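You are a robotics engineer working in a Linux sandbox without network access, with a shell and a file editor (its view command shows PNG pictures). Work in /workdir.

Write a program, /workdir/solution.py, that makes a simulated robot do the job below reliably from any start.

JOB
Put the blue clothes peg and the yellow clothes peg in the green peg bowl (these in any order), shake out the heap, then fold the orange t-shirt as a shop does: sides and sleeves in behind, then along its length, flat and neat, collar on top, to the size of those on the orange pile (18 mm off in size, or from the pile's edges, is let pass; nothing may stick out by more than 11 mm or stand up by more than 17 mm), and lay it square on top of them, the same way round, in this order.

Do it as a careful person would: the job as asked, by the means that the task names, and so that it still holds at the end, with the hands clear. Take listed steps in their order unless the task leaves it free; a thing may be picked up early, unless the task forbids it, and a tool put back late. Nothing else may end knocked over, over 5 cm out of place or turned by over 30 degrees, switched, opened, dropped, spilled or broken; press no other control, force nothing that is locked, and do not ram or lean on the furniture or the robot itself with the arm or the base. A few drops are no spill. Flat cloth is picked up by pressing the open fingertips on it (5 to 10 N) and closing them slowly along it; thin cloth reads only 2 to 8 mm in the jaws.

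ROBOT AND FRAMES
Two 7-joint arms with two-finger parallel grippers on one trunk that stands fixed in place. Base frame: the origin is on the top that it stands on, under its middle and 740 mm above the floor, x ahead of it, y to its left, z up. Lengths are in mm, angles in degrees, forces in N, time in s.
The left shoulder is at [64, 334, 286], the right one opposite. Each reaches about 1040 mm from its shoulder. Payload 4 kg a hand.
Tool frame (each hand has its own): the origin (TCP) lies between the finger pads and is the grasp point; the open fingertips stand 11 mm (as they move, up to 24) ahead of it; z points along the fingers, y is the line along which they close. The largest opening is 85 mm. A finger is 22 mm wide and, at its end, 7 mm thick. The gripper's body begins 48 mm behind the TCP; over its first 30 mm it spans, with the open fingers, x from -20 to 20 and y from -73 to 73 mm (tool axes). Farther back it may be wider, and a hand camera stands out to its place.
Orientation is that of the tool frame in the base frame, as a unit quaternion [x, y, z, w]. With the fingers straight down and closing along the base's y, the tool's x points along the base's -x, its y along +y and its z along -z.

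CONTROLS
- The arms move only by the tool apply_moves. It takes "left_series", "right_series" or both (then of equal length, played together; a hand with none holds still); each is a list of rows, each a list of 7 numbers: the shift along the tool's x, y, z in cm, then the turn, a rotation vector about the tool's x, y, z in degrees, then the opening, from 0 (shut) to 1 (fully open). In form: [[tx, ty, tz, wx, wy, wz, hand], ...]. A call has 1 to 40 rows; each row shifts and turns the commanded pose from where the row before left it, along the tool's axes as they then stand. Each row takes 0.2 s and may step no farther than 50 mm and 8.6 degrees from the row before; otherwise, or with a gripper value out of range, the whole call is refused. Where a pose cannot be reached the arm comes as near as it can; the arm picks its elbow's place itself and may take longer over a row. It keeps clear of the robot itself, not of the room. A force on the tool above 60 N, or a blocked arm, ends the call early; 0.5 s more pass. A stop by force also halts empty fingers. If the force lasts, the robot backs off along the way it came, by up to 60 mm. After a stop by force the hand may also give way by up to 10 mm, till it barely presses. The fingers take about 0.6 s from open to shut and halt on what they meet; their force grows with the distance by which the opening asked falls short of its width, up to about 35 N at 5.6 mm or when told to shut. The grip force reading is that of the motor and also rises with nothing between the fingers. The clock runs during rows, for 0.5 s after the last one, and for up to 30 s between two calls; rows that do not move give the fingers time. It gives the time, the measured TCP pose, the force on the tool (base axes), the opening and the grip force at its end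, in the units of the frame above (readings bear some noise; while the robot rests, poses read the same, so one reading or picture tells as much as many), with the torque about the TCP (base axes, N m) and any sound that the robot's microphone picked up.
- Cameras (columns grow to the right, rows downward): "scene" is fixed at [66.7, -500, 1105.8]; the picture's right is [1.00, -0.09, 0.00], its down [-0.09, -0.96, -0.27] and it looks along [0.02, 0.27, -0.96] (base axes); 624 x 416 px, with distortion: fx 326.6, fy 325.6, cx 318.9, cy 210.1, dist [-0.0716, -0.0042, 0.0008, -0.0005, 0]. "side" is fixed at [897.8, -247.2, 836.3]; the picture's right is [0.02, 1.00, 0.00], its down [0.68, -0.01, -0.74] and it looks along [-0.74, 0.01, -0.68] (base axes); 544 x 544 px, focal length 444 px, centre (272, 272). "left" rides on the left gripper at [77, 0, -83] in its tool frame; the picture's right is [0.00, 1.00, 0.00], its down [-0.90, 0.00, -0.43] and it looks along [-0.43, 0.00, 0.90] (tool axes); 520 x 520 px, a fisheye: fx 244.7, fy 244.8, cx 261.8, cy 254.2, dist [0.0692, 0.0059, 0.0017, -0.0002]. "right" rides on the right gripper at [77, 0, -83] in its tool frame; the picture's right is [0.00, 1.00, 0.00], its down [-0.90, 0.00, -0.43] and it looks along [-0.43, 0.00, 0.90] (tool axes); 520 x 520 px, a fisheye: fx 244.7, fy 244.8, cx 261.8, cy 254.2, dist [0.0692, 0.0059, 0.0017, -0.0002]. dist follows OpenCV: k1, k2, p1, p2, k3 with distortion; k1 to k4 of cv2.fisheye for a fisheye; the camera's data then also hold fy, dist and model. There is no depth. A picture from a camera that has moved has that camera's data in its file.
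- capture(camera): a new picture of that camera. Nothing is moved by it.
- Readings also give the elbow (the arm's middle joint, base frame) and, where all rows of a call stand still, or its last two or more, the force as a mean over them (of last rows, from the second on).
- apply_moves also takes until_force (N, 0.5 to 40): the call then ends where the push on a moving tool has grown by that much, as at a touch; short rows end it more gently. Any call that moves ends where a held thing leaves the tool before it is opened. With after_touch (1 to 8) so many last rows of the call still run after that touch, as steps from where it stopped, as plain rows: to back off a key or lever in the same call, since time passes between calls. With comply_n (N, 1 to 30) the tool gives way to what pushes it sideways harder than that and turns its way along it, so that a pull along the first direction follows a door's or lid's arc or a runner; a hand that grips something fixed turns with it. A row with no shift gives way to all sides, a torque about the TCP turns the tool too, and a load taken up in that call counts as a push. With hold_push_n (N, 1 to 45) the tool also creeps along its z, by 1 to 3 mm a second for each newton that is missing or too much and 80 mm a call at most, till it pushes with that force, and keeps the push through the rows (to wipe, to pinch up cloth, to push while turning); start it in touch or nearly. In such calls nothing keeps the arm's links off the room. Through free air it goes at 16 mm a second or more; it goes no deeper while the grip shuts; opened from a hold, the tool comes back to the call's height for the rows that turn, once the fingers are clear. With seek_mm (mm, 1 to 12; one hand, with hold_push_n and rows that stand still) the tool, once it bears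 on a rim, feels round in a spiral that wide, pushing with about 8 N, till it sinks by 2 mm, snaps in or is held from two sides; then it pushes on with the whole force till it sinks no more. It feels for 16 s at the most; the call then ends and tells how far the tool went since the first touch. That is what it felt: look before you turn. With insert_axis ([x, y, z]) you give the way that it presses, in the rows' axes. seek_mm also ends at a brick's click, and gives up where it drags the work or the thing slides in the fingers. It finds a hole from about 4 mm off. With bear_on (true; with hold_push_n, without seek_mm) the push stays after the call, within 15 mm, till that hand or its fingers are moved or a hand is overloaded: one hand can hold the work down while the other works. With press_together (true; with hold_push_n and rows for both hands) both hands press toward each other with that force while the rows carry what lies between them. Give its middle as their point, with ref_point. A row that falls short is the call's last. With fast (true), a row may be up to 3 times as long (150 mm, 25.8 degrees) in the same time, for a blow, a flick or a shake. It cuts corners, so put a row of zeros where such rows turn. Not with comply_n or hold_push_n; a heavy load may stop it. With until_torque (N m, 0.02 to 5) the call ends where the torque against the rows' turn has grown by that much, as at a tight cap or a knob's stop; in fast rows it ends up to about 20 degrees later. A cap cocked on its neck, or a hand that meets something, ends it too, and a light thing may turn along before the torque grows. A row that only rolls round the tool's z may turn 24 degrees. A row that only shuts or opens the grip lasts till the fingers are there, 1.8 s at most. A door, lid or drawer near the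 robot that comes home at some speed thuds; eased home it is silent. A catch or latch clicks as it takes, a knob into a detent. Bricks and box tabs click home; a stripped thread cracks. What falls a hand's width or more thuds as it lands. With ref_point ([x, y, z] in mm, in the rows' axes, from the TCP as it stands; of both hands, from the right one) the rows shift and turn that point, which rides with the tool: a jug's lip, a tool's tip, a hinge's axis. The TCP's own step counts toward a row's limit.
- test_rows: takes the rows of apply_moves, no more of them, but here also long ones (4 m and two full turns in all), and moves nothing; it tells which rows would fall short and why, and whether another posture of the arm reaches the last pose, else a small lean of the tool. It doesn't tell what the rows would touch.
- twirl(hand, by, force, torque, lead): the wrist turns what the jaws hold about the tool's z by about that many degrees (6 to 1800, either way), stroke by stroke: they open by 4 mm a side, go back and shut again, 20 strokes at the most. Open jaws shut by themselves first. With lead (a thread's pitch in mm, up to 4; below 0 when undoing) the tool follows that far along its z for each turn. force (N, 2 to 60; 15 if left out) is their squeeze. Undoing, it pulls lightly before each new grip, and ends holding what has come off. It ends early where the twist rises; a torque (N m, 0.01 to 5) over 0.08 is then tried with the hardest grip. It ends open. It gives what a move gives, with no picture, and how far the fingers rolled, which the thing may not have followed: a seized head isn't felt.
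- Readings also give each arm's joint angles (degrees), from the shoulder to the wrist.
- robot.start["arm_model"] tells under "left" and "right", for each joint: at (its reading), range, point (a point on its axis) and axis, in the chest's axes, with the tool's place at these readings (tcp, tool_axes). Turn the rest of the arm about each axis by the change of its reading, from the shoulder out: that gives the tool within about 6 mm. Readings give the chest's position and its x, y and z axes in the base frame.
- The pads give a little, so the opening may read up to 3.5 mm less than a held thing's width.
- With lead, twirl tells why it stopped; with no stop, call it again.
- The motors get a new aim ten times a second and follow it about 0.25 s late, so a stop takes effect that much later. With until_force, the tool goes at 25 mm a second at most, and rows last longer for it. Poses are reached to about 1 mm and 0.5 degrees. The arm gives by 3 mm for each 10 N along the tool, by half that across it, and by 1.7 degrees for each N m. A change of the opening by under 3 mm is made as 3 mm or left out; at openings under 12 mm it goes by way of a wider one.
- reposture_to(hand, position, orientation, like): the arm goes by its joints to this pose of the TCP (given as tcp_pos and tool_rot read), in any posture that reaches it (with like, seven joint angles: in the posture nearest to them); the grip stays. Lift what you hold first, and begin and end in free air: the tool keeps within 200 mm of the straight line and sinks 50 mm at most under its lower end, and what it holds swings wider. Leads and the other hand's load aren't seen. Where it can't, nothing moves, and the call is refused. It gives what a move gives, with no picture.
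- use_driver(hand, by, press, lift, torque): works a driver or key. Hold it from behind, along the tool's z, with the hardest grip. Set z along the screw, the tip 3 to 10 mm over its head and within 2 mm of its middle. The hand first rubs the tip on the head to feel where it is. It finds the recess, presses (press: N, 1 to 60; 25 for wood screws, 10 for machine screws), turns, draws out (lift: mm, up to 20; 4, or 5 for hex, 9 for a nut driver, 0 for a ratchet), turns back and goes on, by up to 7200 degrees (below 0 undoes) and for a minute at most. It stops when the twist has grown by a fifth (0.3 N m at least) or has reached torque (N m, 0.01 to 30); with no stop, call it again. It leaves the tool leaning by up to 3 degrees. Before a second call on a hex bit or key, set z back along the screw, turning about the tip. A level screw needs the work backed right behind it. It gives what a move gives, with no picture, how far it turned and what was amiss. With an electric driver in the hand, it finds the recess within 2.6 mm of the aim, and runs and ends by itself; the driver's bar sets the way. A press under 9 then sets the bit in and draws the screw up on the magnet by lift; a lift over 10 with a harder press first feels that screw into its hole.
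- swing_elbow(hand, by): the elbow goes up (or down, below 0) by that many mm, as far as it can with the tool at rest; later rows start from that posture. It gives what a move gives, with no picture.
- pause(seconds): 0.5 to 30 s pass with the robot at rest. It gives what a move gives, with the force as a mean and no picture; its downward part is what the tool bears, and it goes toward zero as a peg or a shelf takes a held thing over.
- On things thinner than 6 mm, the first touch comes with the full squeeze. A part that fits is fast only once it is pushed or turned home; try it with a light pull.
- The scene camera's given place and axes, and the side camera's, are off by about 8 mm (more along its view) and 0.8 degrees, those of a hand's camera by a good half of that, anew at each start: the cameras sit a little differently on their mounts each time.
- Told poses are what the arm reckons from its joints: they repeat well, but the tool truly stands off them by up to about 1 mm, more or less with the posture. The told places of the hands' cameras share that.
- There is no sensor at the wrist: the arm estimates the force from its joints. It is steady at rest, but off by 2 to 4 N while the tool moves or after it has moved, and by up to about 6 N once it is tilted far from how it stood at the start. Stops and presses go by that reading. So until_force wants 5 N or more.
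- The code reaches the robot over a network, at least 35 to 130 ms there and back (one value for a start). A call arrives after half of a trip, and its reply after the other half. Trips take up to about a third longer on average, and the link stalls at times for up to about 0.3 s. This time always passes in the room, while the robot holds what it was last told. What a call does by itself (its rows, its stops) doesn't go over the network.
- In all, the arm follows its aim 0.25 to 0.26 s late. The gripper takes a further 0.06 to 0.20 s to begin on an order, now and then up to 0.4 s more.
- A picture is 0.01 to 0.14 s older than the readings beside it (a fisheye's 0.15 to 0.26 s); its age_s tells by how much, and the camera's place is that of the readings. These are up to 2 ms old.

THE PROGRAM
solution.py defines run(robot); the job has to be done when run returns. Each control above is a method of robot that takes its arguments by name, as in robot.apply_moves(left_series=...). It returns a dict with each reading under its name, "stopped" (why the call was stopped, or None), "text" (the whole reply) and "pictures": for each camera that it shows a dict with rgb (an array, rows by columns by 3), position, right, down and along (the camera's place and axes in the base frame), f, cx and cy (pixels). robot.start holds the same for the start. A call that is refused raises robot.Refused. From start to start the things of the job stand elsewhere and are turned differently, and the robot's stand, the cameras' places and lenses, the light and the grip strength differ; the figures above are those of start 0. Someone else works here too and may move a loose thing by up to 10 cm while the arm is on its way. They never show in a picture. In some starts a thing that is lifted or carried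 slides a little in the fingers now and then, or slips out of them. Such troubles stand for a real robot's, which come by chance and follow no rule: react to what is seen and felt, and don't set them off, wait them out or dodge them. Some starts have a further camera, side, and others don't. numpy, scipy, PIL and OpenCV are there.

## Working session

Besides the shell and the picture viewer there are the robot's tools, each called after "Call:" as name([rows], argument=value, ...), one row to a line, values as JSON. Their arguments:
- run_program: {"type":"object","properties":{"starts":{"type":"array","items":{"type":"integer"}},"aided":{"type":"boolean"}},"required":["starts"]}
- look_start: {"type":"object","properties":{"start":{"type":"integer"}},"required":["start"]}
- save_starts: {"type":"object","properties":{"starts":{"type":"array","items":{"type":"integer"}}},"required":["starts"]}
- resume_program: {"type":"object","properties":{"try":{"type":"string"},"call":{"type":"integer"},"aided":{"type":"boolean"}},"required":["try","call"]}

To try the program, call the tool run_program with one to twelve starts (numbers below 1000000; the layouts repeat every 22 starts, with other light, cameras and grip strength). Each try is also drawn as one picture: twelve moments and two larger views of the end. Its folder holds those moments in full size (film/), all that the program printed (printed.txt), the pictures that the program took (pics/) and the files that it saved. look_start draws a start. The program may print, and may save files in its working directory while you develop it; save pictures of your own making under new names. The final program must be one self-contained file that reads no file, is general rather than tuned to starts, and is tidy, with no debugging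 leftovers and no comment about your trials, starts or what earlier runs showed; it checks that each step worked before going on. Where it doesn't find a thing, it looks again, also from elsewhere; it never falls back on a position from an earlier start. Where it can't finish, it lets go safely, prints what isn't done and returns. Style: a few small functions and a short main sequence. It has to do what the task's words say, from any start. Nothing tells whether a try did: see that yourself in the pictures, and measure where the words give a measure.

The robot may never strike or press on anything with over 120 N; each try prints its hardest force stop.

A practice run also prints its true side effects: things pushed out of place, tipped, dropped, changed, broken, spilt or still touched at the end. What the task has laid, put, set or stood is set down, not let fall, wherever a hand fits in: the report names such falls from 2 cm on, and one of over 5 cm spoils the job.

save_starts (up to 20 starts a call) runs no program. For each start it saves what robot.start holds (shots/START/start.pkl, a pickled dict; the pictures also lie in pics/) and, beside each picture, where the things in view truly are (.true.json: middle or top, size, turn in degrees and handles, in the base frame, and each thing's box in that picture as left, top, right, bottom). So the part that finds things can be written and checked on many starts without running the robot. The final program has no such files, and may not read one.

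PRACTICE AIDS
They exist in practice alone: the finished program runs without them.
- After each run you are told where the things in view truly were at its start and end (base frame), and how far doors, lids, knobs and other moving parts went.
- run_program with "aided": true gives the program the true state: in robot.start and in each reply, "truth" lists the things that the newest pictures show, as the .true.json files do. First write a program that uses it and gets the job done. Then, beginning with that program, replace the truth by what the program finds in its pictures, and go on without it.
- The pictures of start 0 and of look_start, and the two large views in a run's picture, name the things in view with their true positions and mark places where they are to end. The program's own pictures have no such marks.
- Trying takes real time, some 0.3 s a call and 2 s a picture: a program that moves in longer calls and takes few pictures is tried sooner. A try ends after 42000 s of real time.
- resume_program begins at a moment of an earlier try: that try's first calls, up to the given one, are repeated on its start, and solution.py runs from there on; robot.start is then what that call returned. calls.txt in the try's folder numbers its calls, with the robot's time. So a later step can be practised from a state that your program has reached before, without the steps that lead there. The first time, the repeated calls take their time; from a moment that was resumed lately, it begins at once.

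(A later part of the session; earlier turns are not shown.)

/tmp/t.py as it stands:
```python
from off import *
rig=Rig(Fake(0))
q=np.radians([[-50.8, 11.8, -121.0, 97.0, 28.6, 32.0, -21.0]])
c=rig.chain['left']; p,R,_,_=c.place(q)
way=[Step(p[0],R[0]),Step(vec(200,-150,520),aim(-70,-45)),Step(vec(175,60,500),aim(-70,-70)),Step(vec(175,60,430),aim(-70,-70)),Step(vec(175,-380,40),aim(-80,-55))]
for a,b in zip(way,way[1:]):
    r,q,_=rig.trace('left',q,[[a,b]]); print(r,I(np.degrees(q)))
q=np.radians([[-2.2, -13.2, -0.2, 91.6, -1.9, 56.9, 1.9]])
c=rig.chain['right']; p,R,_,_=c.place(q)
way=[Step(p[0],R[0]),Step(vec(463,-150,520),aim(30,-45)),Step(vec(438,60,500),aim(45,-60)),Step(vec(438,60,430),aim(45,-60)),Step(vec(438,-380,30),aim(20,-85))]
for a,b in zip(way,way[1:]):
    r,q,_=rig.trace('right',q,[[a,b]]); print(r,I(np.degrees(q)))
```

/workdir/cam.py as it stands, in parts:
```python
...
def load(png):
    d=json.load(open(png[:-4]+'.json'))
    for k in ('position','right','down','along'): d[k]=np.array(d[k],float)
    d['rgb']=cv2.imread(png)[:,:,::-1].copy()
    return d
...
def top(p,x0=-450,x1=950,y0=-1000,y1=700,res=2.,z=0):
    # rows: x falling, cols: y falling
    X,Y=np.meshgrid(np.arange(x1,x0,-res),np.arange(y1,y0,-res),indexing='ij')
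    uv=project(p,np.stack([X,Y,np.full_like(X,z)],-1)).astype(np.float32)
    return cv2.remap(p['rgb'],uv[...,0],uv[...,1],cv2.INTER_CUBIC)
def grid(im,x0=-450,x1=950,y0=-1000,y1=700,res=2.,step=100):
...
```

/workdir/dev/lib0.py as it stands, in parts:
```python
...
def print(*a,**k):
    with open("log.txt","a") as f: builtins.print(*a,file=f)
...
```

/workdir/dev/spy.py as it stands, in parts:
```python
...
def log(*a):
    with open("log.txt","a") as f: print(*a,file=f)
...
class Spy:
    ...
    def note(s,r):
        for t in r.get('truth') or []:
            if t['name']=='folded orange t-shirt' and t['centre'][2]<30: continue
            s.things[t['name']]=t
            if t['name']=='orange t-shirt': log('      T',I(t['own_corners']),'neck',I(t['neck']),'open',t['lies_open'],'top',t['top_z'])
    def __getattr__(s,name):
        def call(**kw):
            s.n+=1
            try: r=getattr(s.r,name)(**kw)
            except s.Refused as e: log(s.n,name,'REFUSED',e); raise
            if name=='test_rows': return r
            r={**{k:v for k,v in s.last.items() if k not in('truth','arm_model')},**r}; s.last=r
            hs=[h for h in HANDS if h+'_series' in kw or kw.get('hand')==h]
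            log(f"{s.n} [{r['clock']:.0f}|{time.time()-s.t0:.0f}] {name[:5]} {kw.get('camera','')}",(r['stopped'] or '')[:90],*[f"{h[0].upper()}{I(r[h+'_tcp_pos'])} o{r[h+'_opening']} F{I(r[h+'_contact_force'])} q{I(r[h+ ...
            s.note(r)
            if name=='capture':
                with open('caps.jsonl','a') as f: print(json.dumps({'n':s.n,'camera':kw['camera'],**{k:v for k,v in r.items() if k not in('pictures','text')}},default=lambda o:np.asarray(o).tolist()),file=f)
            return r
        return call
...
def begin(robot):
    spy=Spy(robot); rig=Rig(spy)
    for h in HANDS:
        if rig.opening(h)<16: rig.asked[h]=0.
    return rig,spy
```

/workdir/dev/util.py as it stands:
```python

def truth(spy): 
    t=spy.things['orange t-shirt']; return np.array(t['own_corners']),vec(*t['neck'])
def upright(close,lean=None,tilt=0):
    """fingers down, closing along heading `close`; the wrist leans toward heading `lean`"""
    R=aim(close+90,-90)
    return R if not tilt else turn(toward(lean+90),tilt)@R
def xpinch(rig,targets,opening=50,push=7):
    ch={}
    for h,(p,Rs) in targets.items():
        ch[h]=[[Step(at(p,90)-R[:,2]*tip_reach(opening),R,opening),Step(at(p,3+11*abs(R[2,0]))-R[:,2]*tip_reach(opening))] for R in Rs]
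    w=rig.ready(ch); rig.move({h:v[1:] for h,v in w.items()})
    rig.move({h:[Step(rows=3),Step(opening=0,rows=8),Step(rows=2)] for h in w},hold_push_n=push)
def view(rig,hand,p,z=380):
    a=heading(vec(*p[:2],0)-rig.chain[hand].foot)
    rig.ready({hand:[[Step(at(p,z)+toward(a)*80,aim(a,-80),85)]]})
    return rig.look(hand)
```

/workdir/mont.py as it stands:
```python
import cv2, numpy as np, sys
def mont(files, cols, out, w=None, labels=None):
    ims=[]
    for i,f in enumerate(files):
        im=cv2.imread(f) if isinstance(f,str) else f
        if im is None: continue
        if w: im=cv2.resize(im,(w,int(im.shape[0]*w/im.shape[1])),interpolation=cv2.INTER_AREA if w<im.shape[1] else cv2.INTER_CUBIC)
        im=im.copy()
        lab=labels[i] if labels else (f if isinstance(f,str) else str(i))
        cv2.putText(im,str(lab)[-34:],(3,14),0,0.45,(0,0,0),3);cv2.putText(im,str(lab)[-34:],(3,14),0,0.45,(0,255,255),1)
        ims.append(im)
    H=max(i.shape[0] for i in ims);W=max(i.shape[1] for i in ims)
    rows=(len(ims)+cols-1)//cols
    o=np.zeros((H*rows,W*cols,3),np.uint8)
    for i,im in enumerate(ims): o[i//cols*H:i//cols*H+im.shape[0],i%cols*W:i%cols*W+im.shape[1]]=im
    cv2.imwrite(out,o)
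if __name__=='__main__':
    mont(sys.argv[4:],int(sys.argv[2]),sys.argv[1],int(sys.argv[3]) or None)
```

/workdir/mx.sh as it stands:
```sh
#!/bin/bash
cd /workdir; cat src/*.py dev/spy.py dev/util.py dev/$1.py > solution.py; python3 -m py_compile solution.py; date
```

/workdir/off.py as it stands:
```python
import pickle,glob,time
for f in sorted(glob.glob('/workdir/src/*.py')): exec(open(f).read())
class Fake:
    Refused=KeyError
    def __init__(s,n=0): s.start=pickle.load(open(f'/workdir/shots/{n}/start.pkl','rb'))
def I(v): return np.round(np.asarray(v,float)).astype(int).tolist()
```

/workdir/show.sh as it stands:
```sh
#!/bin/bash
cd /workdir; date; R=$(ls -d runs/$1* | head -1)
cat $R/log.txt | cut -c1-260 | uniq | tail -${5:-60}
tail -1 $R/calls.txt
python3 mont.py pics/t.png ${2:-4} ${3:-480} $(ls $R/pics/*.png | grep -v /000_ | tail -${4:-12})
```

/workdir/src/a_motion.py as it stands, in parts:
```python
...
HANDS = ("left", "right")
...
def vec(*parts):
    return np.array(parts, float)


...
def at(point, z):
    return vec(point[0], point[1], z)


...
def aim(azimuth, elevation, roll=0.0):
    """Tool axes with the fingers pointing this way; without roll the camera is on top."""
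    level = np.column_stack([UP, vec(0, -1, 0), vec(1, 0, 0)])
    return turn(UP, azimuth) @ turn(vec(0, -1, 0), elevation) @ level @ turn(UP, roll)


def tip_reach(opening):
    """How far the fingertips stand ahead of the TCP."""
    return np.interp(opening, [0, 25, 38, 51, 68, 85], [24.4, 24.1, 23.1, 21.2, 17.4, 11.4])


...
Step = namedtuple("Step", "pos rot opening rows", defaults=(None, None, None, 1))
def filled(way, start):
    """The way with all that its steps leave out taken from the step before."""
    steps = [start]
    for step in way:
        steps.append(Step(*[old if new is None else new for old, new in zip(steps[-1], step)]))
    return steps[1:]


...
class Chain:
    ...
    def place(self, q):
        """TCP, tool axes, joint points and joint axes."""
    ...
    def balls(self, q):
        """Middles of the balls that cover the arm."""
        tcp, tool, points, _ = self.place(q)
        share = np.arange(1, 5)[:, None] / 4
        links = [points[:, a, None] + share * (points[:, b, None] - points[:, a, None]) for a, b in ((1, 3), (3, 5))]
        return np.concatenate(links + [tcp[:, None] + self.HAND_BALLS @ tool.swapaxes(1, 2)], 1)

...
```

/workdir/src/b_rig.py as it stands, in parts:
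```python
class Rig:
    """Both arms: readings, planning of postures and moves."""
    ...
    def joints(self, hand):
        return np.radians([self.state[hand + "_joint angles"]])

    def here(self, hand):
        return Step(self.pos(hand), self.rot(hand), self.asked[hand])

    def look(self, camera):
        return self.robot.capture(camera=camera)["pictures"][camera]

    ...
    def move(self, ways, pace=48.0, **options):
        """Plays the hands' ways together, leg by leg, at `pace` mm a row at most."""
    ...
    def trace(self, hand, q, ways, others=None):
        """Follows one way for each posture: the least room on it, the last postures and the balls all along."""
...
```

```bash
cd /workdir && echo $PYTHONPATH; cat > py <<'E'
#!/bin/bash
cd /workdir; PYTHONPATH=$PYTHONPATH:/workdir exec python3 "$@"
E
chmod +x py; ./py /tmp/t.py
```

```text
[1.] [[-40, 6, -120, 87, 14, 52, -13]]
[1.] [[-45, 22, -141, 86, 22, 92, -21]]
[1.] [[-46, 25, -141, 100, 24, 81, -24]]
[-2.73490416] [[-87, -56, -154, 86, -79, 19, 67]]
[1.] [[11, -12, -5, 94, -13, 54, 17]]
[1.] [[28, 13, -26, 65, 9, 73, -7]]
[1.] [[26, 12, -25, 80, 9, 60, -7]]
[1.] [[-14, 35, -5, 123, 2, 17, 28]]
```

```bash
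cd /workdir && cat > /tmp/t.py <<'E'
from off import *
rig=Rig(Fake(0))
for end in [Step(vec(175,-380,40),aim(-80,-55)),Step(vec(200,-360,40),aim(-80,-55)),Step(vec(200,-360,40),aim(-90,-50)),Step(vec(200,-360,40),aim(-100,-60))]:
  q=np.radians([[-50.8, 11.8, -121.0, 97.0, 28.6, 32.0, -21.0]])
  c=rig.chain['left']; p,R,_,_=c.place(q)
  way=[Step(p[0],R[0]),Step(vec(230,-250,520),aim(-80,-60)),Step(vec(200,60,450),aim(-80,-80)),end]
  for a,b in zip(way,way[1:]):
    r,q,_=rig.trace('left',q,[[a,b]]); print(r,I(np.degrees(q)))
  print(I(c.balls(q)[0][:9]))
E
./py /tmp/t.py
```

```text
[1.] [[47, 30, -58, 46, 32, 85, -8]]
[1.] [[-16, -15, -52, 87, -19, 94, 41]]
[-1.45] [[-83, -58, -147, 85, -84, 24, 68]]
[[41, 242, 341], [27, 153, 396], [13, 65, 451], [-1, -24, 506], [35, -69, 453], [72, -115, 399], [108, -160, 346], [144, -205, 293], [151, -244, 237]]
[1.] [[47, 30, -58, 46, 32, 85, -8]]
[1.] [[-16, -15, -52, 87, -19, 94, 41]]
[-1.45] [[-86, -56, -149, 89, -89, 24, 78]]
[[46, 243, 343], [38, 155, 401], [29, 67, 459], [21, -20, 516], [58, -61, 461], [95, -103, 405], [132, -144, 349], [169, -185, 293], [176, -224, 237]]
[1.] [[47, 30, -58, 46, 32, 85, -8]]
[1.] [[-16, -15, -52, 87, -19, 94, 41]]
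[-1.05661492] [[-91, -56, -151, 93, -107, 31, 107]]
[[53, 242, 343], [52, 154, 401], [51, 66, 458], [50, -23, 516], [87, -57, 456], [125, -92, 396], [162, -126, 337], [200, -161, 277], [200, -206, 224]]
[1.] [[47, 30, -58, 46, 32, 85, -8]]
[1.] [[-16, -15, -52, 87, -19, 94, 41]]
[-2.43237224] [[-87, -62, -136, 80, -83, 48, 84]]
[[47, 237, 335], [39, 144, 383], [31, 52, 432], [24, -41, 481], [74, -83, 438], [125, -124, 394], [176, -166, 351], [227, -207, 308], [221, -242, 248]]
```

```bash
cd /workdir && cat > dev/e9.py <<'E'
def run(robot):
    rig,spy=begin(robot)
    rig.move({'left':[Step(vec(230,-250,520),aim(-80,-60))],'right':[Step(vec(493,-250,520),aim(20,-50))]})
    rig.state=spy.swing_elbow(hand='left',by=60)
    way=[Step(vec(190,60,470),aim(-80,-85)),Step(vec(190,60,425)),Step(vec(190,-370,40),aim(-85,-55))]
    log(rig.trace('left',rig.joints('left'),[filled([Step()]+way,rig.here('left'))])[:2])
    rig.move({'left':way[:1],'right':[Step(vec(453,60,470),aim(30,-60))]})
    rig.look('side')
E
./mx.sh e9
```

```text
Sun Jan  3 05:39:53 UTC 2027
```

Call:
resume_program(try="014_start2", call=61, aided=true)

```text
start 2: the program ran to its end; ended at 134 s after 4 calls; force stops 0; side effects: pile board was pushed out of place; class tee is still touched; picture: runs/015_start2/film.png
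truly, at the start (base frame, mm): blue clothes peg middle [363.0, 19.0, 20.0], turned 83.0 degrees; green peg bowl middle [260.0, 8.0, 32.0], turned -84.0 degrees; yellow clothes peg middle [423.0, 24.0, 20.0], turned 107.0 degrees; orange t-shirt middle [141.0, -650.0, 35.0], its own corners (two of the hem, then the upper outer ends) [[221.0, -653.0, 2.0], [145.0, -674.0, 2.0], [122.0, -551.0, 1.0], [203.0, -721.0, 3.0]], the middle of its top edge [47.0, -601.0, 2.0], 18% lying open; folded orange t-shirt middle [344.0, -175.0, 43.0], turned 96.0 degrees; folded orange t-shirt middle [340.0, -182.0, 22.0], turned 93.0 degrees; shirt board middle [333.0, -109.0, 6.0], turned 95.0 degrees
truly, at the end (base frame, mm): blue clothes peg middle [381.0, 414.0, 20.0], turned 78.0 degrees; green peg bowl middle [278.0, 410.0, 32.0], turned -89.0 degrees; yellow clothes peg middle [441.0, 413.0, 20.0], turned 102.0 degrees; orange t-shirt middle [335.0, 89.0, 241.0], its own corners (two of the hem, then the upper outer ends) [[195.0, 32.0, 465.0], [472.0, 78.0, 453.0], [486.0, 106.0, 102.0], [148.0, 139.0, 94.0]], the middle of its top edge [369.0, 90.0, 36.0], 16% lying open
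```

```bash
cd /workdir && ./show.sh 015 3 500 1 30
```

```text
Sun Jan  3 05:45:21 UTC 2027
      T [[343, -143, 554], [522, -334, 531], [560, -353, 178], [319, -99, 150]] neck [476, -281, 105] open 0.15 top 557.0
1 [129|24] apply   L[239,-246,523] o3.7 F[11,0,0] q[46,30,-61,46,35,86,-9] R[491,-255,519] o3.7 F[-10,-1,1] q[5,-9,2,88,-11,63,19]
      T [[244, -273, 529], [519, -244, 507], [545, -218, 156], [186, -252, 138]] neck [424, -255, 84] open 0.13 top 539.0
2 [132|52] swing   L[239,-246,522] o3.7 F[12,1,-2] q[69,22,-3,47,-2,81,7]
      T [[244, -273, 529], [519, -244, 507], [552, -246, 155], [206, -210, 135]] neck [426, -260, 85] open 0.12 top 538.0
(array([-0.0414756]), array([[ 1.28825812,  0.9362577 , -0.11004241,  1.52543286, -0.02120307,
         0.07786143,  0.17810815]]))
3 [134|75] apply   L[190,59,470] o3.1 F[15,-1,0] q[59,-4,-3,81,-2,98,18] R[449,63,470] o3.7 F[-14,-2,0] q[32,14,-26,69,20,71,-28]
      T [[195, 32, 465], [472, 78, 454], [483, 103, 103], [145, 134, 93]] neck [370, 81, 35] open 0.15 top 484.0
4 [134|76] captu side 
      T [[195, 32, 465], [472, 78, 453], [484, 105, 102], [147, 137, 93]] neck [370, 88, 36] open 0.16 top 484.0
65 133.6 s capture
```

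```bash
cd /workdir && cat > dev/e9.py <<'E'
def run(robot):
    rig,spy=begin(robot)
    rig.move({'left':[Step(vec(190,40,440),aim(-80,-85)),Step(vec(190,-60,330)),Step(vec(190,-350,60),aim(-85,-55)),Step(vec(190,-385,35))],
              'right':[Step(vec(440,40,440),aim(30,-60)),Step(vec(440,-60,330)),Step(vec(440,-350,60),aim(30,-85)),Step(vec(440,-405,32))]})
    rig.move({'left':[Step(opening=50,rows=3),Step(vec(200,-385,120)),Step(vec(400,-100,380),aim(-50,-80),85)],'right':[Step(opening=50,rows=3),Step(vec(440,-405,120)),Step(vec(450,-400,380),aim(0,-80),85)]})
    rig.look('side');rig.look('left');rig.look('right')
E
./mx.sh e9
```

```text
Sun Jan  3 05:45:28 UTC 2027
```

Call:
resume_program(try="015_start2", call=65, aided=true)

```text
start 2: the program ran to its end; ended at 141 s after 5 calls; force stops 0; side effects: pile board was pushed out of place; picture: runs/016_start2/film.png
truly, at the start (base frame, mm): blue clothes peg middle [363.0, 19.0, 20.0], turned 83.0 degrees; green peg bowl middle [260.0, 8.0, 32.0], turned -84.0 degrees; yellow clothes peg middle [423.0, 24.0, 20.0], turned 107.0 degrees; orange t-shirt middle [141.0, -650.0, 35.0], its own corners (two of the hem, then the upper outer ends) [[221.0, -653.0, 2.0], [145.0, -674.0, 2.0], [122.0, -551.0, 1.0], [203.0, -721.0, 3.0]], the middle of its top edge [47.0, -601.0, 2.0], 18% lying open; folded orange t-shirt middle [344.0, -175.0, 43.0], turned 96.0 degrees; folded orange t-shirt middle [340.0, -182.0, 22.0], turned 93.0 degrees; shirt board middle [333.0, -109.0, 6.0], turned 95.0 degrees
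truly, at the end (base frame, mm): blue clothes peg middle [381.0, 414.0, 20.0], turned 78.0 degrees; green peg bowl middle [278.0, 410.0, 32.0], turned -89.0 degrees; yellow clothes peg middle [441.0, 413.0, 20.0], turned 102.0 degrees; orange t-shirt middle [336.0, -165.0, 8.0], its own corners (two of the hem, then the upper outer ends) [[242.0, -397.0, 3.0], [456.0, -343.0, 27.0], [522.0, -60.0, 5.0], [110.0, -22.0, 4.0]], the middle of its top edge [375.0, 23.0, 2.0], 73% lying open
```

```bash
cd /workdir && ./show.sh 016 3 600 3 30
```

```text
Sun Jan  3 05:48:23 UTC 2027
      T [[195, 32, 465], [472, 78, 453], [484, 105, 102], [147, 137, 93]] neck [370, 88, 36] open 0.16 top 484.0
1 [137|34] apply   L[186,-325,83] o3.1 F[9,-1,-1] q[73,46,-7,94,0,9,8] R[447,-354,60] o3.7 F[-10,0,2] q[-13,32,-9,121,5,24,30]
      T [[191, -352, 91], [462, -345, 33], [522, -60, 5], [110, -22, 4]] neck [375, 23, 2] open 0.71 top 99.0
2 [141|61] apply   L[186,-346,95] o49.9 F[-1,1,0] q[72,46,-8,89,1,13,8] R[449,-380,91] o50.5 F[0,-1,1] q[-18,28,-11,119,4,29,35]
      T [[242, -397, 3], [456, -343, 27], [522, -60, 5], [110, -22, 4]] neck [375, 23, 2] open 0.73 top 53.0
3 [141|61] captu side 
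      T [[242, -397, 3], [456, -343, 27], [522, -60, 5], [110, -22, 4]] neck [375, 23, 2] open 0.73 top 53.0
4 [141|62] captu left 
      T [[242, -397, 3], [456, -343, 27], [522, -60, 5], [110, -22, 4]] neck [375, 23, 2] open 0.73 top 53.0
5 [141|62] captu right 
      T [[242, -397, 3], [456, -343, 27], [522, -60, 5], [110, -22, 4]] neck [375, 23, 2] open 0.73 top 53.0
70 141.3 s capture
```

View /workdir/pics/t.png

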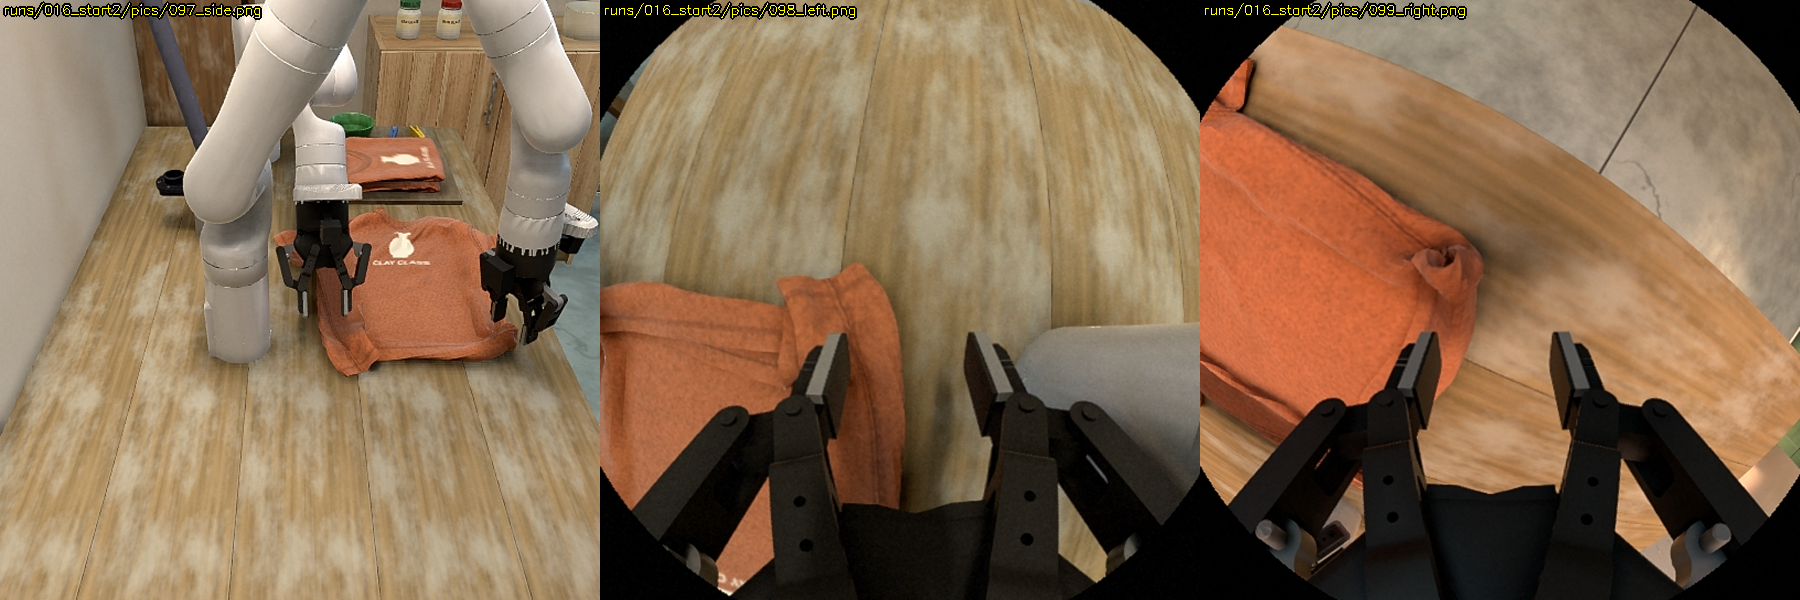

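```bash
cd /workdir && python3 - <<'E'
s=open('dev/spy.py').read()
s=s.replace("            s.note(r)\n            if name=='capture':","            s.note(r)\n            with open('texts.txt','a') as f: print(s.n,name,[l for l in r.get('text','').split('\\n') if not l.startswith(('left_','right_','chest','clock'))],file=f)\n            if name=='capture':")
s=s.replace("if t['name']=='orange t-shirt': log('      T',I(t['own_corners']),'neck',I(t['neck']),'open',t['lies_open'],'top',t['top_z'])",
"""if t['name']=='orange t-shirt':
                line=f"      T {I(t['own_corners'])} neck {I(t['neck'])} open {t['lies_open']} top {t['top_z']}".replace(', ',',')
                if line!=s.__dict__.get('line'): log(line)
                s.line=line""")
open('dev/spy.py','w').write(s)
E
cat > dev/e9.py <<'E'
def run(robot):
    rig,spy=begin(robot)
    rig.move({'left':[Step(vec(260,-300,150)),Step(vec(330,-60,380),aim(-70,-85),85)],'right':[Step(vec(440,-405,120)),Step(vec(400,-300,380),aim(30,-85),85)]})
    rig.look('side');rig.look('left');rig.look('right')
E
./mx.sh e9
cat > tv.py <<'E'
import sys
from cam import *
from mont import mont
x0,x1,y0,y1,res=map(float,sys.argv[1:6])
ims=[grid(top(load(f),x0,x1,y0,y1,res,4),x0,x1,y0,y1,res,50) for f in sys.argv[7:]]
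mont(ims,int(sys.argv[6]),'pics/t.png',None,sys.argv[7:])
E
```

```text
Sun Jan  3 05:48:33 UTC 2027
```

Call:
resume_program(try="016_start2", call=70, aided=true)

```text
start 2: the program ran to its end; ended at 145 s after 4 calls; force stops 0; side effects: pile board was pushed out of place; picture: runs/017_start2/film.png
truly, at the start (base frame, mm): blue clothes peg middle [363.0, 19.0, 20.0], turned 83.0 degrees; green peg bowl middle [260.0, 8.0, 32.0], turned -84.0 degrees; yellow clothes peg middle [423.0, 24.0, 20.0], turned 107.0 degrees; orange t-shirt middle [141.0, -650.0, 35.0], its own corners (two of the hem, then the upper outer ends) [[221.0, -653.0, 2.0], [145.0, -674.0, 2.0], [122.0, -551.0, 1.0], [203.0, -721.0, 3.0]], the middle of its top edge [47.0, -601.0, 2.0], 18% lying open; folded orange t-shirt middle [344.0, -175.0, 43.0], turned 96.0 degrees; folded orange t-shirt middle [340.0, -182.0, 22.0], turned 93.0 degrees; shirt board middle [333.0, -109.0, 6.0], turned 95.0 degrees
truly, at the end (base frame, mm): blue clothes peg middle [381.0, 414.0, 20.0], turned 78.0 degrees; green peg bowl middle [278.0, 410.0, 32.0], turned -89.0 degrees; yellow clothes peg middle [441.0, 413.0, 20.0], turned 102.0 degrees; orange t-shirt middle [336.0, -165.0, 8.0], its own corners (two of the hem, then the upper outer ends) [[242.0, -397.0, 3.0], [456.0, -343.0, 27.0], [522.0, -60.0, 5.0], [110.0, -22.0, 4.0]], the middle of its top edge [375.0, 23.0, 2.0], 73% lying open; folded orange t-shirt middle [346.0, 221.0, 43.0], turned 91.0 degrees
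```

```bash
cd /workdir && ./show.sh 017 3 600 3 30; cut -c1-600 runs/017*/texts.txt; ./py tv.py 50 600 -500 120 0.8 2 $(ls runs/017*/pics/*.png | tail -2)
```

```text
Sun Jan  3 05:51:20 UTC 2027
      T [[242,-397,3],[456,-343,27],[522,-60,5],[110,-22,4]] neck [375,23,2] open 0.73 top 53.0
1 [145|2] apply   L[331,-61,380] o85.2 F[0,0,1] q[47,19,-11,70,2,86,13] R[401,-300,378] o85.2 F[2,-1,3] q[-15,1,-18,93,-2,82,27]
2 [145|2] captu side 
3 [145|3] captu left 
4 [145|4] captu right 
74 145.0 s capture
1 apply_moves ["left joints allow a turn about the tool's z of: [200.0, -200.0]", "right joints allow a turn about the tool's z of: [200.0, -140.0]"]
2 capture ['taken']
3 capture ['taken']
4 capture ['taken']
```

View /workdir/pics/t.png

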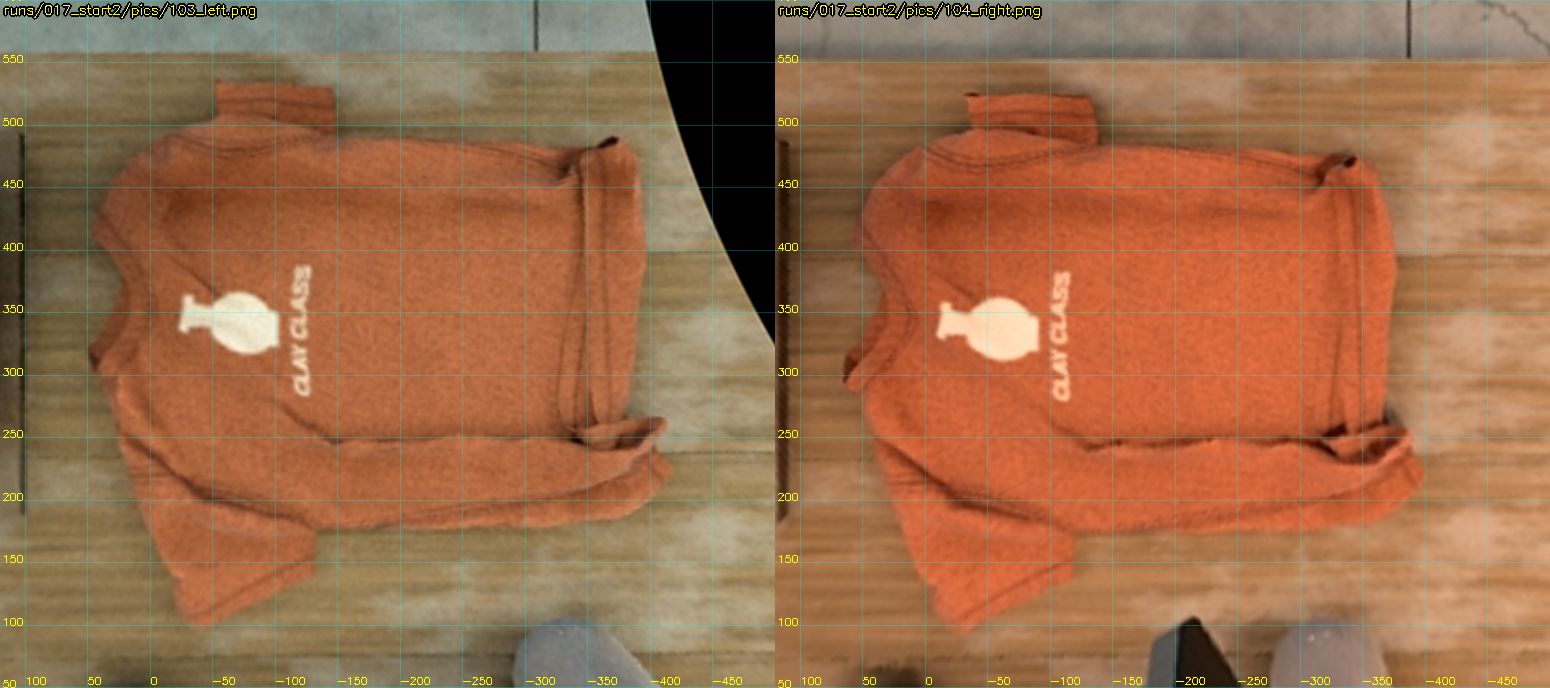

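```bash
cd /workdir && cat > /tmp/t.py <<'E'
import json,glob,numpy as np
from cam import *
from mont import mont
ims=[]
for n in range(22):
    T={}
    for f in glob.glob(f'shots/{n}/pics/*.true.json'):
        for t in json.load(open(f))['things']:
            if t['name'].startswith('folded') and t['centre'][2]<30: continue
            T[t['name']]=t
    g=lambda k:(T[k]['centre'][:2],T[k].get('yaw')) if k in T else None
    print(n,'board',g('shirt board'),'pile',g('folded orange t-shirt'),'heap',g('orange t-shirt'),'bowl',g('green peg bowl'),set(T)-{'shirt board','folded orange t-shirt','orange t-shirt','green peg bowl','blue clothes peg','yellow clothes peg'})
    if n in(0,3,5,9,14,15): ims.append(grid(top(load(f'shots/{n}/pics/000_scene.png'),res=2.8),res=2.8))
mont(ims,3,'pics/t.png')
E
./py /tmp/t.py
```

```text
0 board ([298.0, -80.0], 93.0) pile ([308.0, -146.0], 94.0) heap ([16.0, -687.0], None) bowl ([211.0, 41.0], 93.0) set()
1 board ([280.0, -19.0], 99.0) pile ([296.0, -84.0], 100.0) heap ([154.0, -597.0], None) bowl ([183.0, 93.0], 99.0) set()
2 board ([333.0, -109.0], 95.0) pile ([344.0, -175.0], 96.0) heap ([141.0, -650.0], None) bowl ([260.0, 8.0], -84.0) set()
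3 board ([344.0, -119.0], 87.0) pile ([346.0, -186.0], 88.0) heap ([88.0, -721.0], None) bowl ([271.0, 10.0], 87.0) set()
4 board ([335.0, -25.0], 90.0) pile ([340.0, -92.0], 91.0) heap ([84.0, -629.0], None) bowl ([255.0, 100.0], 90.0) set()
5 board ([294.0, -175.0], 88.0) pile ([297.0, -242.0], 89.0) heap ([47.0, -755.0], None) bowl ([218.0, -47.0], 88.0) set()
6 board ([360.0, -84.0], 87.0) pile ([363.0, -151.0], 89.0) heap ([78.0, -630.0], None) bowl ([286.0, 45.0], 87.0) set()
7 board ([280.0, -15.0], 91.0) pile ([286.0, -82.0], 92.0) heap ([20.0, -582.0], None) bowl ([223.0, 112.0], -86.0) set()
8 board ([301.0, -70.0], 96.0) pile ([313.0, -136.0], 97.0) heap ([159.0, -632.0], None) bowl ([209.0, 46.0], 96.0) set()
9 board ([337.0, -24.0], 98.0) pile ([351.0, -90.0], 99.0) heap ([128.0, -570.0], None) bowl ([231.0, 100.0], -120.0) set()
10 board ([352.0, -128.0], 92.0) pile ([360.0, -195.0], 93.0) heap ([100.0, -706.0], None) bowl ([267.0, -6.0], 92.0) set()
11 board ([287.0, -178.0], 89.0) pile ([292.0, -245.0], 91.0) heap ([15.0, -792.0], None) bowl ([209.0, -52.0], 89.0) set()
12 board ([353.0, -27.0], 100.0) pile ([370.0, -92.0], 102.0) heap ([205.0, -622.0], None) bowl ([251.0, 82.0], 100.0) set()
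13 board ([351.0, -50.0], 97.0) pile ([364.0, -116.0], 98.0) heap ([87.0, -670.0], None) bowl ([278.0, 80.0], 108.0) set()
14 board ([228.0, -58.0], 93.0) pile ([237.0, -125.0], 94.0) heap ([35.0, -627.0], None) bowl ([142.0, 63.0], 93.0) set()
15 board ([261.0, 141.0], 136.0) pile ([313.0, 98.0], 137.0) heap ([589.0, -372.0], None) bowl ([115.0, 170.0], 136.0) set()
16 board ([288.0, -22.0], 90.0) pile ([293.0, -89.0], 91.0) heap ([26.0, -627.0], None) bowl ([225.0, 117.0], -162.0) set()
17 board ([367.0, -16.0], 95.0) pile ([378.0, -83.0], 96.0) heap ([71.0, -594.0], None) bowl ([287.0, 91.0], 6.0) set()
18 board ([372.0, -78.0], 92.0) pile ([380.0, -145.0], 93.0) heap ([74.0, -672.0], None) bowl ([288.0, 44.0], 92.0) set()
19 board ([325.0, -122.0], 95.0) pile ([336.0, -189.0], 96.0) heap ([64.0, -714.0], None) bowl ([234.0, -5.0], 95.0) set()
20 board ([319.0, -159.0], 89.0) pile ([323.0, -226.0], 90.0) heap ([77.0, -725.0], None) bowl ([241.0, -32.0], 89.0) set()
21 board ([334.0, -33.0], 89.0) pile ([338.0, -100.0], 90.0) heap ([106.0, -557.0], None) bowl ([256.0, 93.0], 89.0) set()
```

View /workdir/pics/t.png

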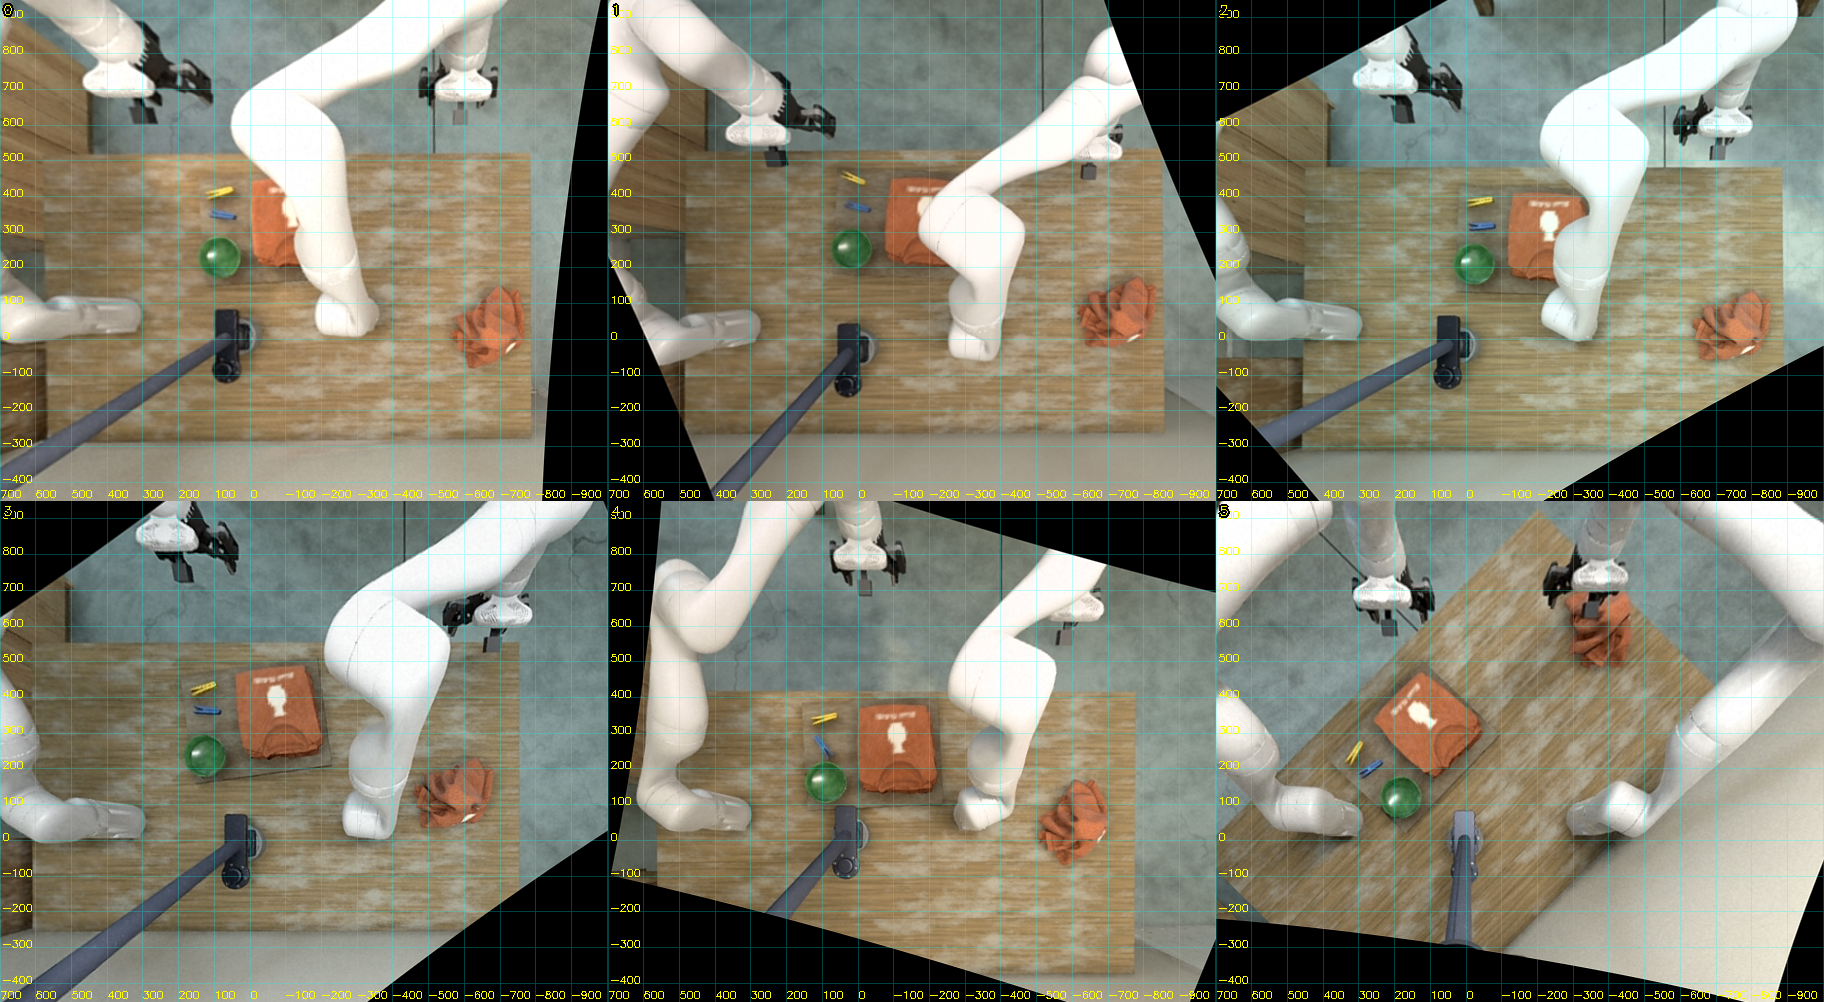

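```bash
cd /workdir && cat >> dev/util.py <<'E'
def tip(p,z,R,o=0): return at(p,z)-R[:,2]*tip_reach(o)
def views(rig):
    rig.move({'left':[Step(vec(330,-30,380),aim(-70,-85),85)],'right':[Step(vec(400,-300,380),aim(30,-85),85)]})
    rig.look('side');rig.look('left');rig.look('right')
E
cat > dev/e9.py <<'E'
def run(robot):
    rig,spy=begin(robot)
    R=aim(-90,-90)
    rig.move({'right':[Step(tip((360,-335),60,R,80),R,80),Step(tip((360,-335),5,R,80),rows=3),Step(rows=2)]})
    rig.move({'right':[Step(tip((360,-440),3,R,80),rows=6),Step(tip((360,-440),100,R,80))]})
    views(rig)
    P={'left':(452,-5),'right':(440,-350)}
    Rs={'left':aim(-90,-90),'right':aim(90,-90)}
    o=40
    rig.move({h:[Step(tip(P[h],50,Rs[h],o),Rs[h],o),Step(tip(P[h],8,Rs[h],o)),Step(tip(P[h],-1,Rs[h],o),rows=2),Step(rows=2)] for h in HANDS})
    rig.move({h:[Step(tip(P[h],-1.5,Rs[h],0),opening=0,rows=4),Step(rows=1)] for h in HANDS})
    rig.look('left');rig.look('right')
    rig.move({h:[Step(tip(vec(*P[h])-(150,0),180,Rs[h]))] for h in HANDS})
    rig.look('side');rig.look('left');rig.look('right')
    rig.move({h:[Step(tip(P[h],5,Rs[h])),Step(opening=40),Step(tip(P[h],60,Rs[h]))] for h in HANDS},pace=30)
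    views(rig)
E
./mx.sh e9
```

```text
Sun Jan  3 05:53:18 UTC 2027
```

Call:
resume_program(try="017_start2", call=74, aided=true)

```text
start 2: the program ran to its end; ended at 170 s after 19 calls; force stops 0; side effects: pile board was pushed out of place; picture: runs/018_start2/film.png
truly, at the start (base frame, mm): blue clothes peg middle [363.0, 19.0, 20.0], turned 83.0 degrees; green peg bowl middle [260.0, 8.0, 32.0], turned -84.0 degrees; yellow clothes peg middle [423.0, 24.0, 20.0], turned 107.0 degrees; orange t-shirt middle [141.0, -650.0, 35.0], its own corners (two of the hem, then the upper outer ends) [[221.0, -653.0, 2.0], [145.0, -674.0, 2.0], [122.0, -551.0, 1.0], [203.0, -721.0, 3.0]], the middle of its top edge [47.0, -601.0, 2.0], 18% lying open; folded orange t-shirt middle [344.0, -175.0, 43.0], turned 96.0 degrees; folded orange t-shirt middle [340.0, -182.0, 22.0], turned 93.0 degrees; shirt board middle [333.0, -109.0, 6.0], turned 95.0 degrees
truly, at the end (base frame, mm): blue clothes peg middle [381.0, 414.0, 20.0], turned 78.0 degrees; green peg bowl middle [278.0, 410.0, 32.0], turned -89.0 degrees; yellow clothes peg middle [441.0, 413.0, 20.0], turned 102.0 degrees; orange t-shirt middle [315.0, -272.0, 12.0], its own corners (two of the hem, then the upper outer ends) [[249.0, -470.0, 2.0], [409.0, -377.0, 4.0], [396.0, -318.0, 4.0], [127.0, -98.0, 4.0]], the middle of its top edge [368.0, -138.0, 2.0], 52% lying open; folded orange t-shirt middle [346.0, 221.0, 43.0], turned 91.0 degrees; folded orange t-shirt middle [340.0, 215.0, 22.0], turned 88.0 degrees
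```

```bash
cd /workdir && ./show.sh 018 4 480 11 30
```

```text
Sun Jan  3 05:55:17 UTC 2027
      T [[242,-397,3],[456,-343,27],[522,-60,5],[110,-22,4]] neck [375,23,2] open 0.73 top 53.0
1 [150|7] apply   R[360,-336,19] o79.0 F[1,0,2] q[-2,34,-1,134,4,13,-92]
      T [[242,-397,4],[455,-342,27],[522,-60,5],[110,-22,4]] neck [375,23,2] open 0.73 top 51.0
2 [152|21] apply   R[359,-441,113] o79.0 F[1,-2,1] q[-28,20,-9,126,6,34,-76]
      T [[242,-468,4],[455,-442,19],[531,-137,5],[124,-92,4]] neck [389,-48,2] open 0.75 top 42.0
3 [156|24] apply   L[329,-30,380] o85.2 F[1,1,1] q[45,16,-10,75,1,85,15] R[400,-300,380] o85.2 F[1,-1,-1] q[-26,1,-29,92,-2,82,27]
      T [[242,-468,3],[455,-442,19],[531,-137,5],[124,-92,4]] neck [389,-48,2] open 0.75 top 42.0
4 [156|24] captu side 
5 [156|25] captu left 
6 [156|25] captu right 
7 [160|31] apply   L[453,-5,22] o40.0 F[1,1,0] q[35,48,-9,91,10,41,42] R[440,-350,25] o40.3 F[0,1,9] q[-20,40,-24,118,33,28,62]
      T [[242,-468,4],[455,-442,19],[531,-137,5],[124,-92,4]] neck [389,-48,2] open 0.75 top 42.0
8 [162|47] apply   L[452,-5,24] o0.0 F[1,1,2] q[35,48,-9,92,10,41,42] R[441,-350,27] o4.0 F[-1,-1,16] q[-20,40,-24,118,33,28,62]
      T [[248,-470,3],[461,-440,18],[533,-141,3],[125,-96,4]] neck [391,-50,2] open 0.73 top 41.0
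9 [162|48] captu left 
10 [162|49] captu right 
11 [164|63] apply   L[301,-5,204] o0.0 F[1,-1,-1] q[44,21,-13,102,6,58,31] R[290,-350,200] o4.0 F[1,-2,0] q[-51,-1,-44,130,-1,51,97]
      T [[248,-469,3],[323,-374,123],[394,-315,7],[126,-97,4]] neck [366,-137,2] open 0.44 top 195.0
12 [164|63] captu side 
13 [164|65] captu left 
      T [[248,-469,3],[324,-375,123],[394,-315,7],[126,-97,4]] neck [366,-137,2] open 0.44 top 195.0
14 [164|65] captu right 
      T [[248,-469,3],[324,-376,123],[394,-315,7],[126,-97,4]] neck [366,-137,2] open 0.44 top 195.0
15 [167|88] apply   L[453,-4,83] o40.0 F[0,1,0] q[34,42,-10,90,8,49,43] R[440,-349,84] o40.0 F[2,0,-1] q[-27,34,-34,116,30,38,64]
      T [[249,-470,2],[409,-377,4],[396,-318,4],[127,-98,4]] neck [368,-138,2] open 0.52 top 50.0
16 [169|91] apply   L[330,-31,382] o85.2 F[1,0,0] q[44,16,-11,75,2,85,15] R[401,-300,380] o85.2 F[1,-2,0] q[-31,2,-34,92,-1,82,27]
17 [169|92] captu side 
18 [169|92] captu left 
19 [169|93] captu right 
93 169.6 s capture
```

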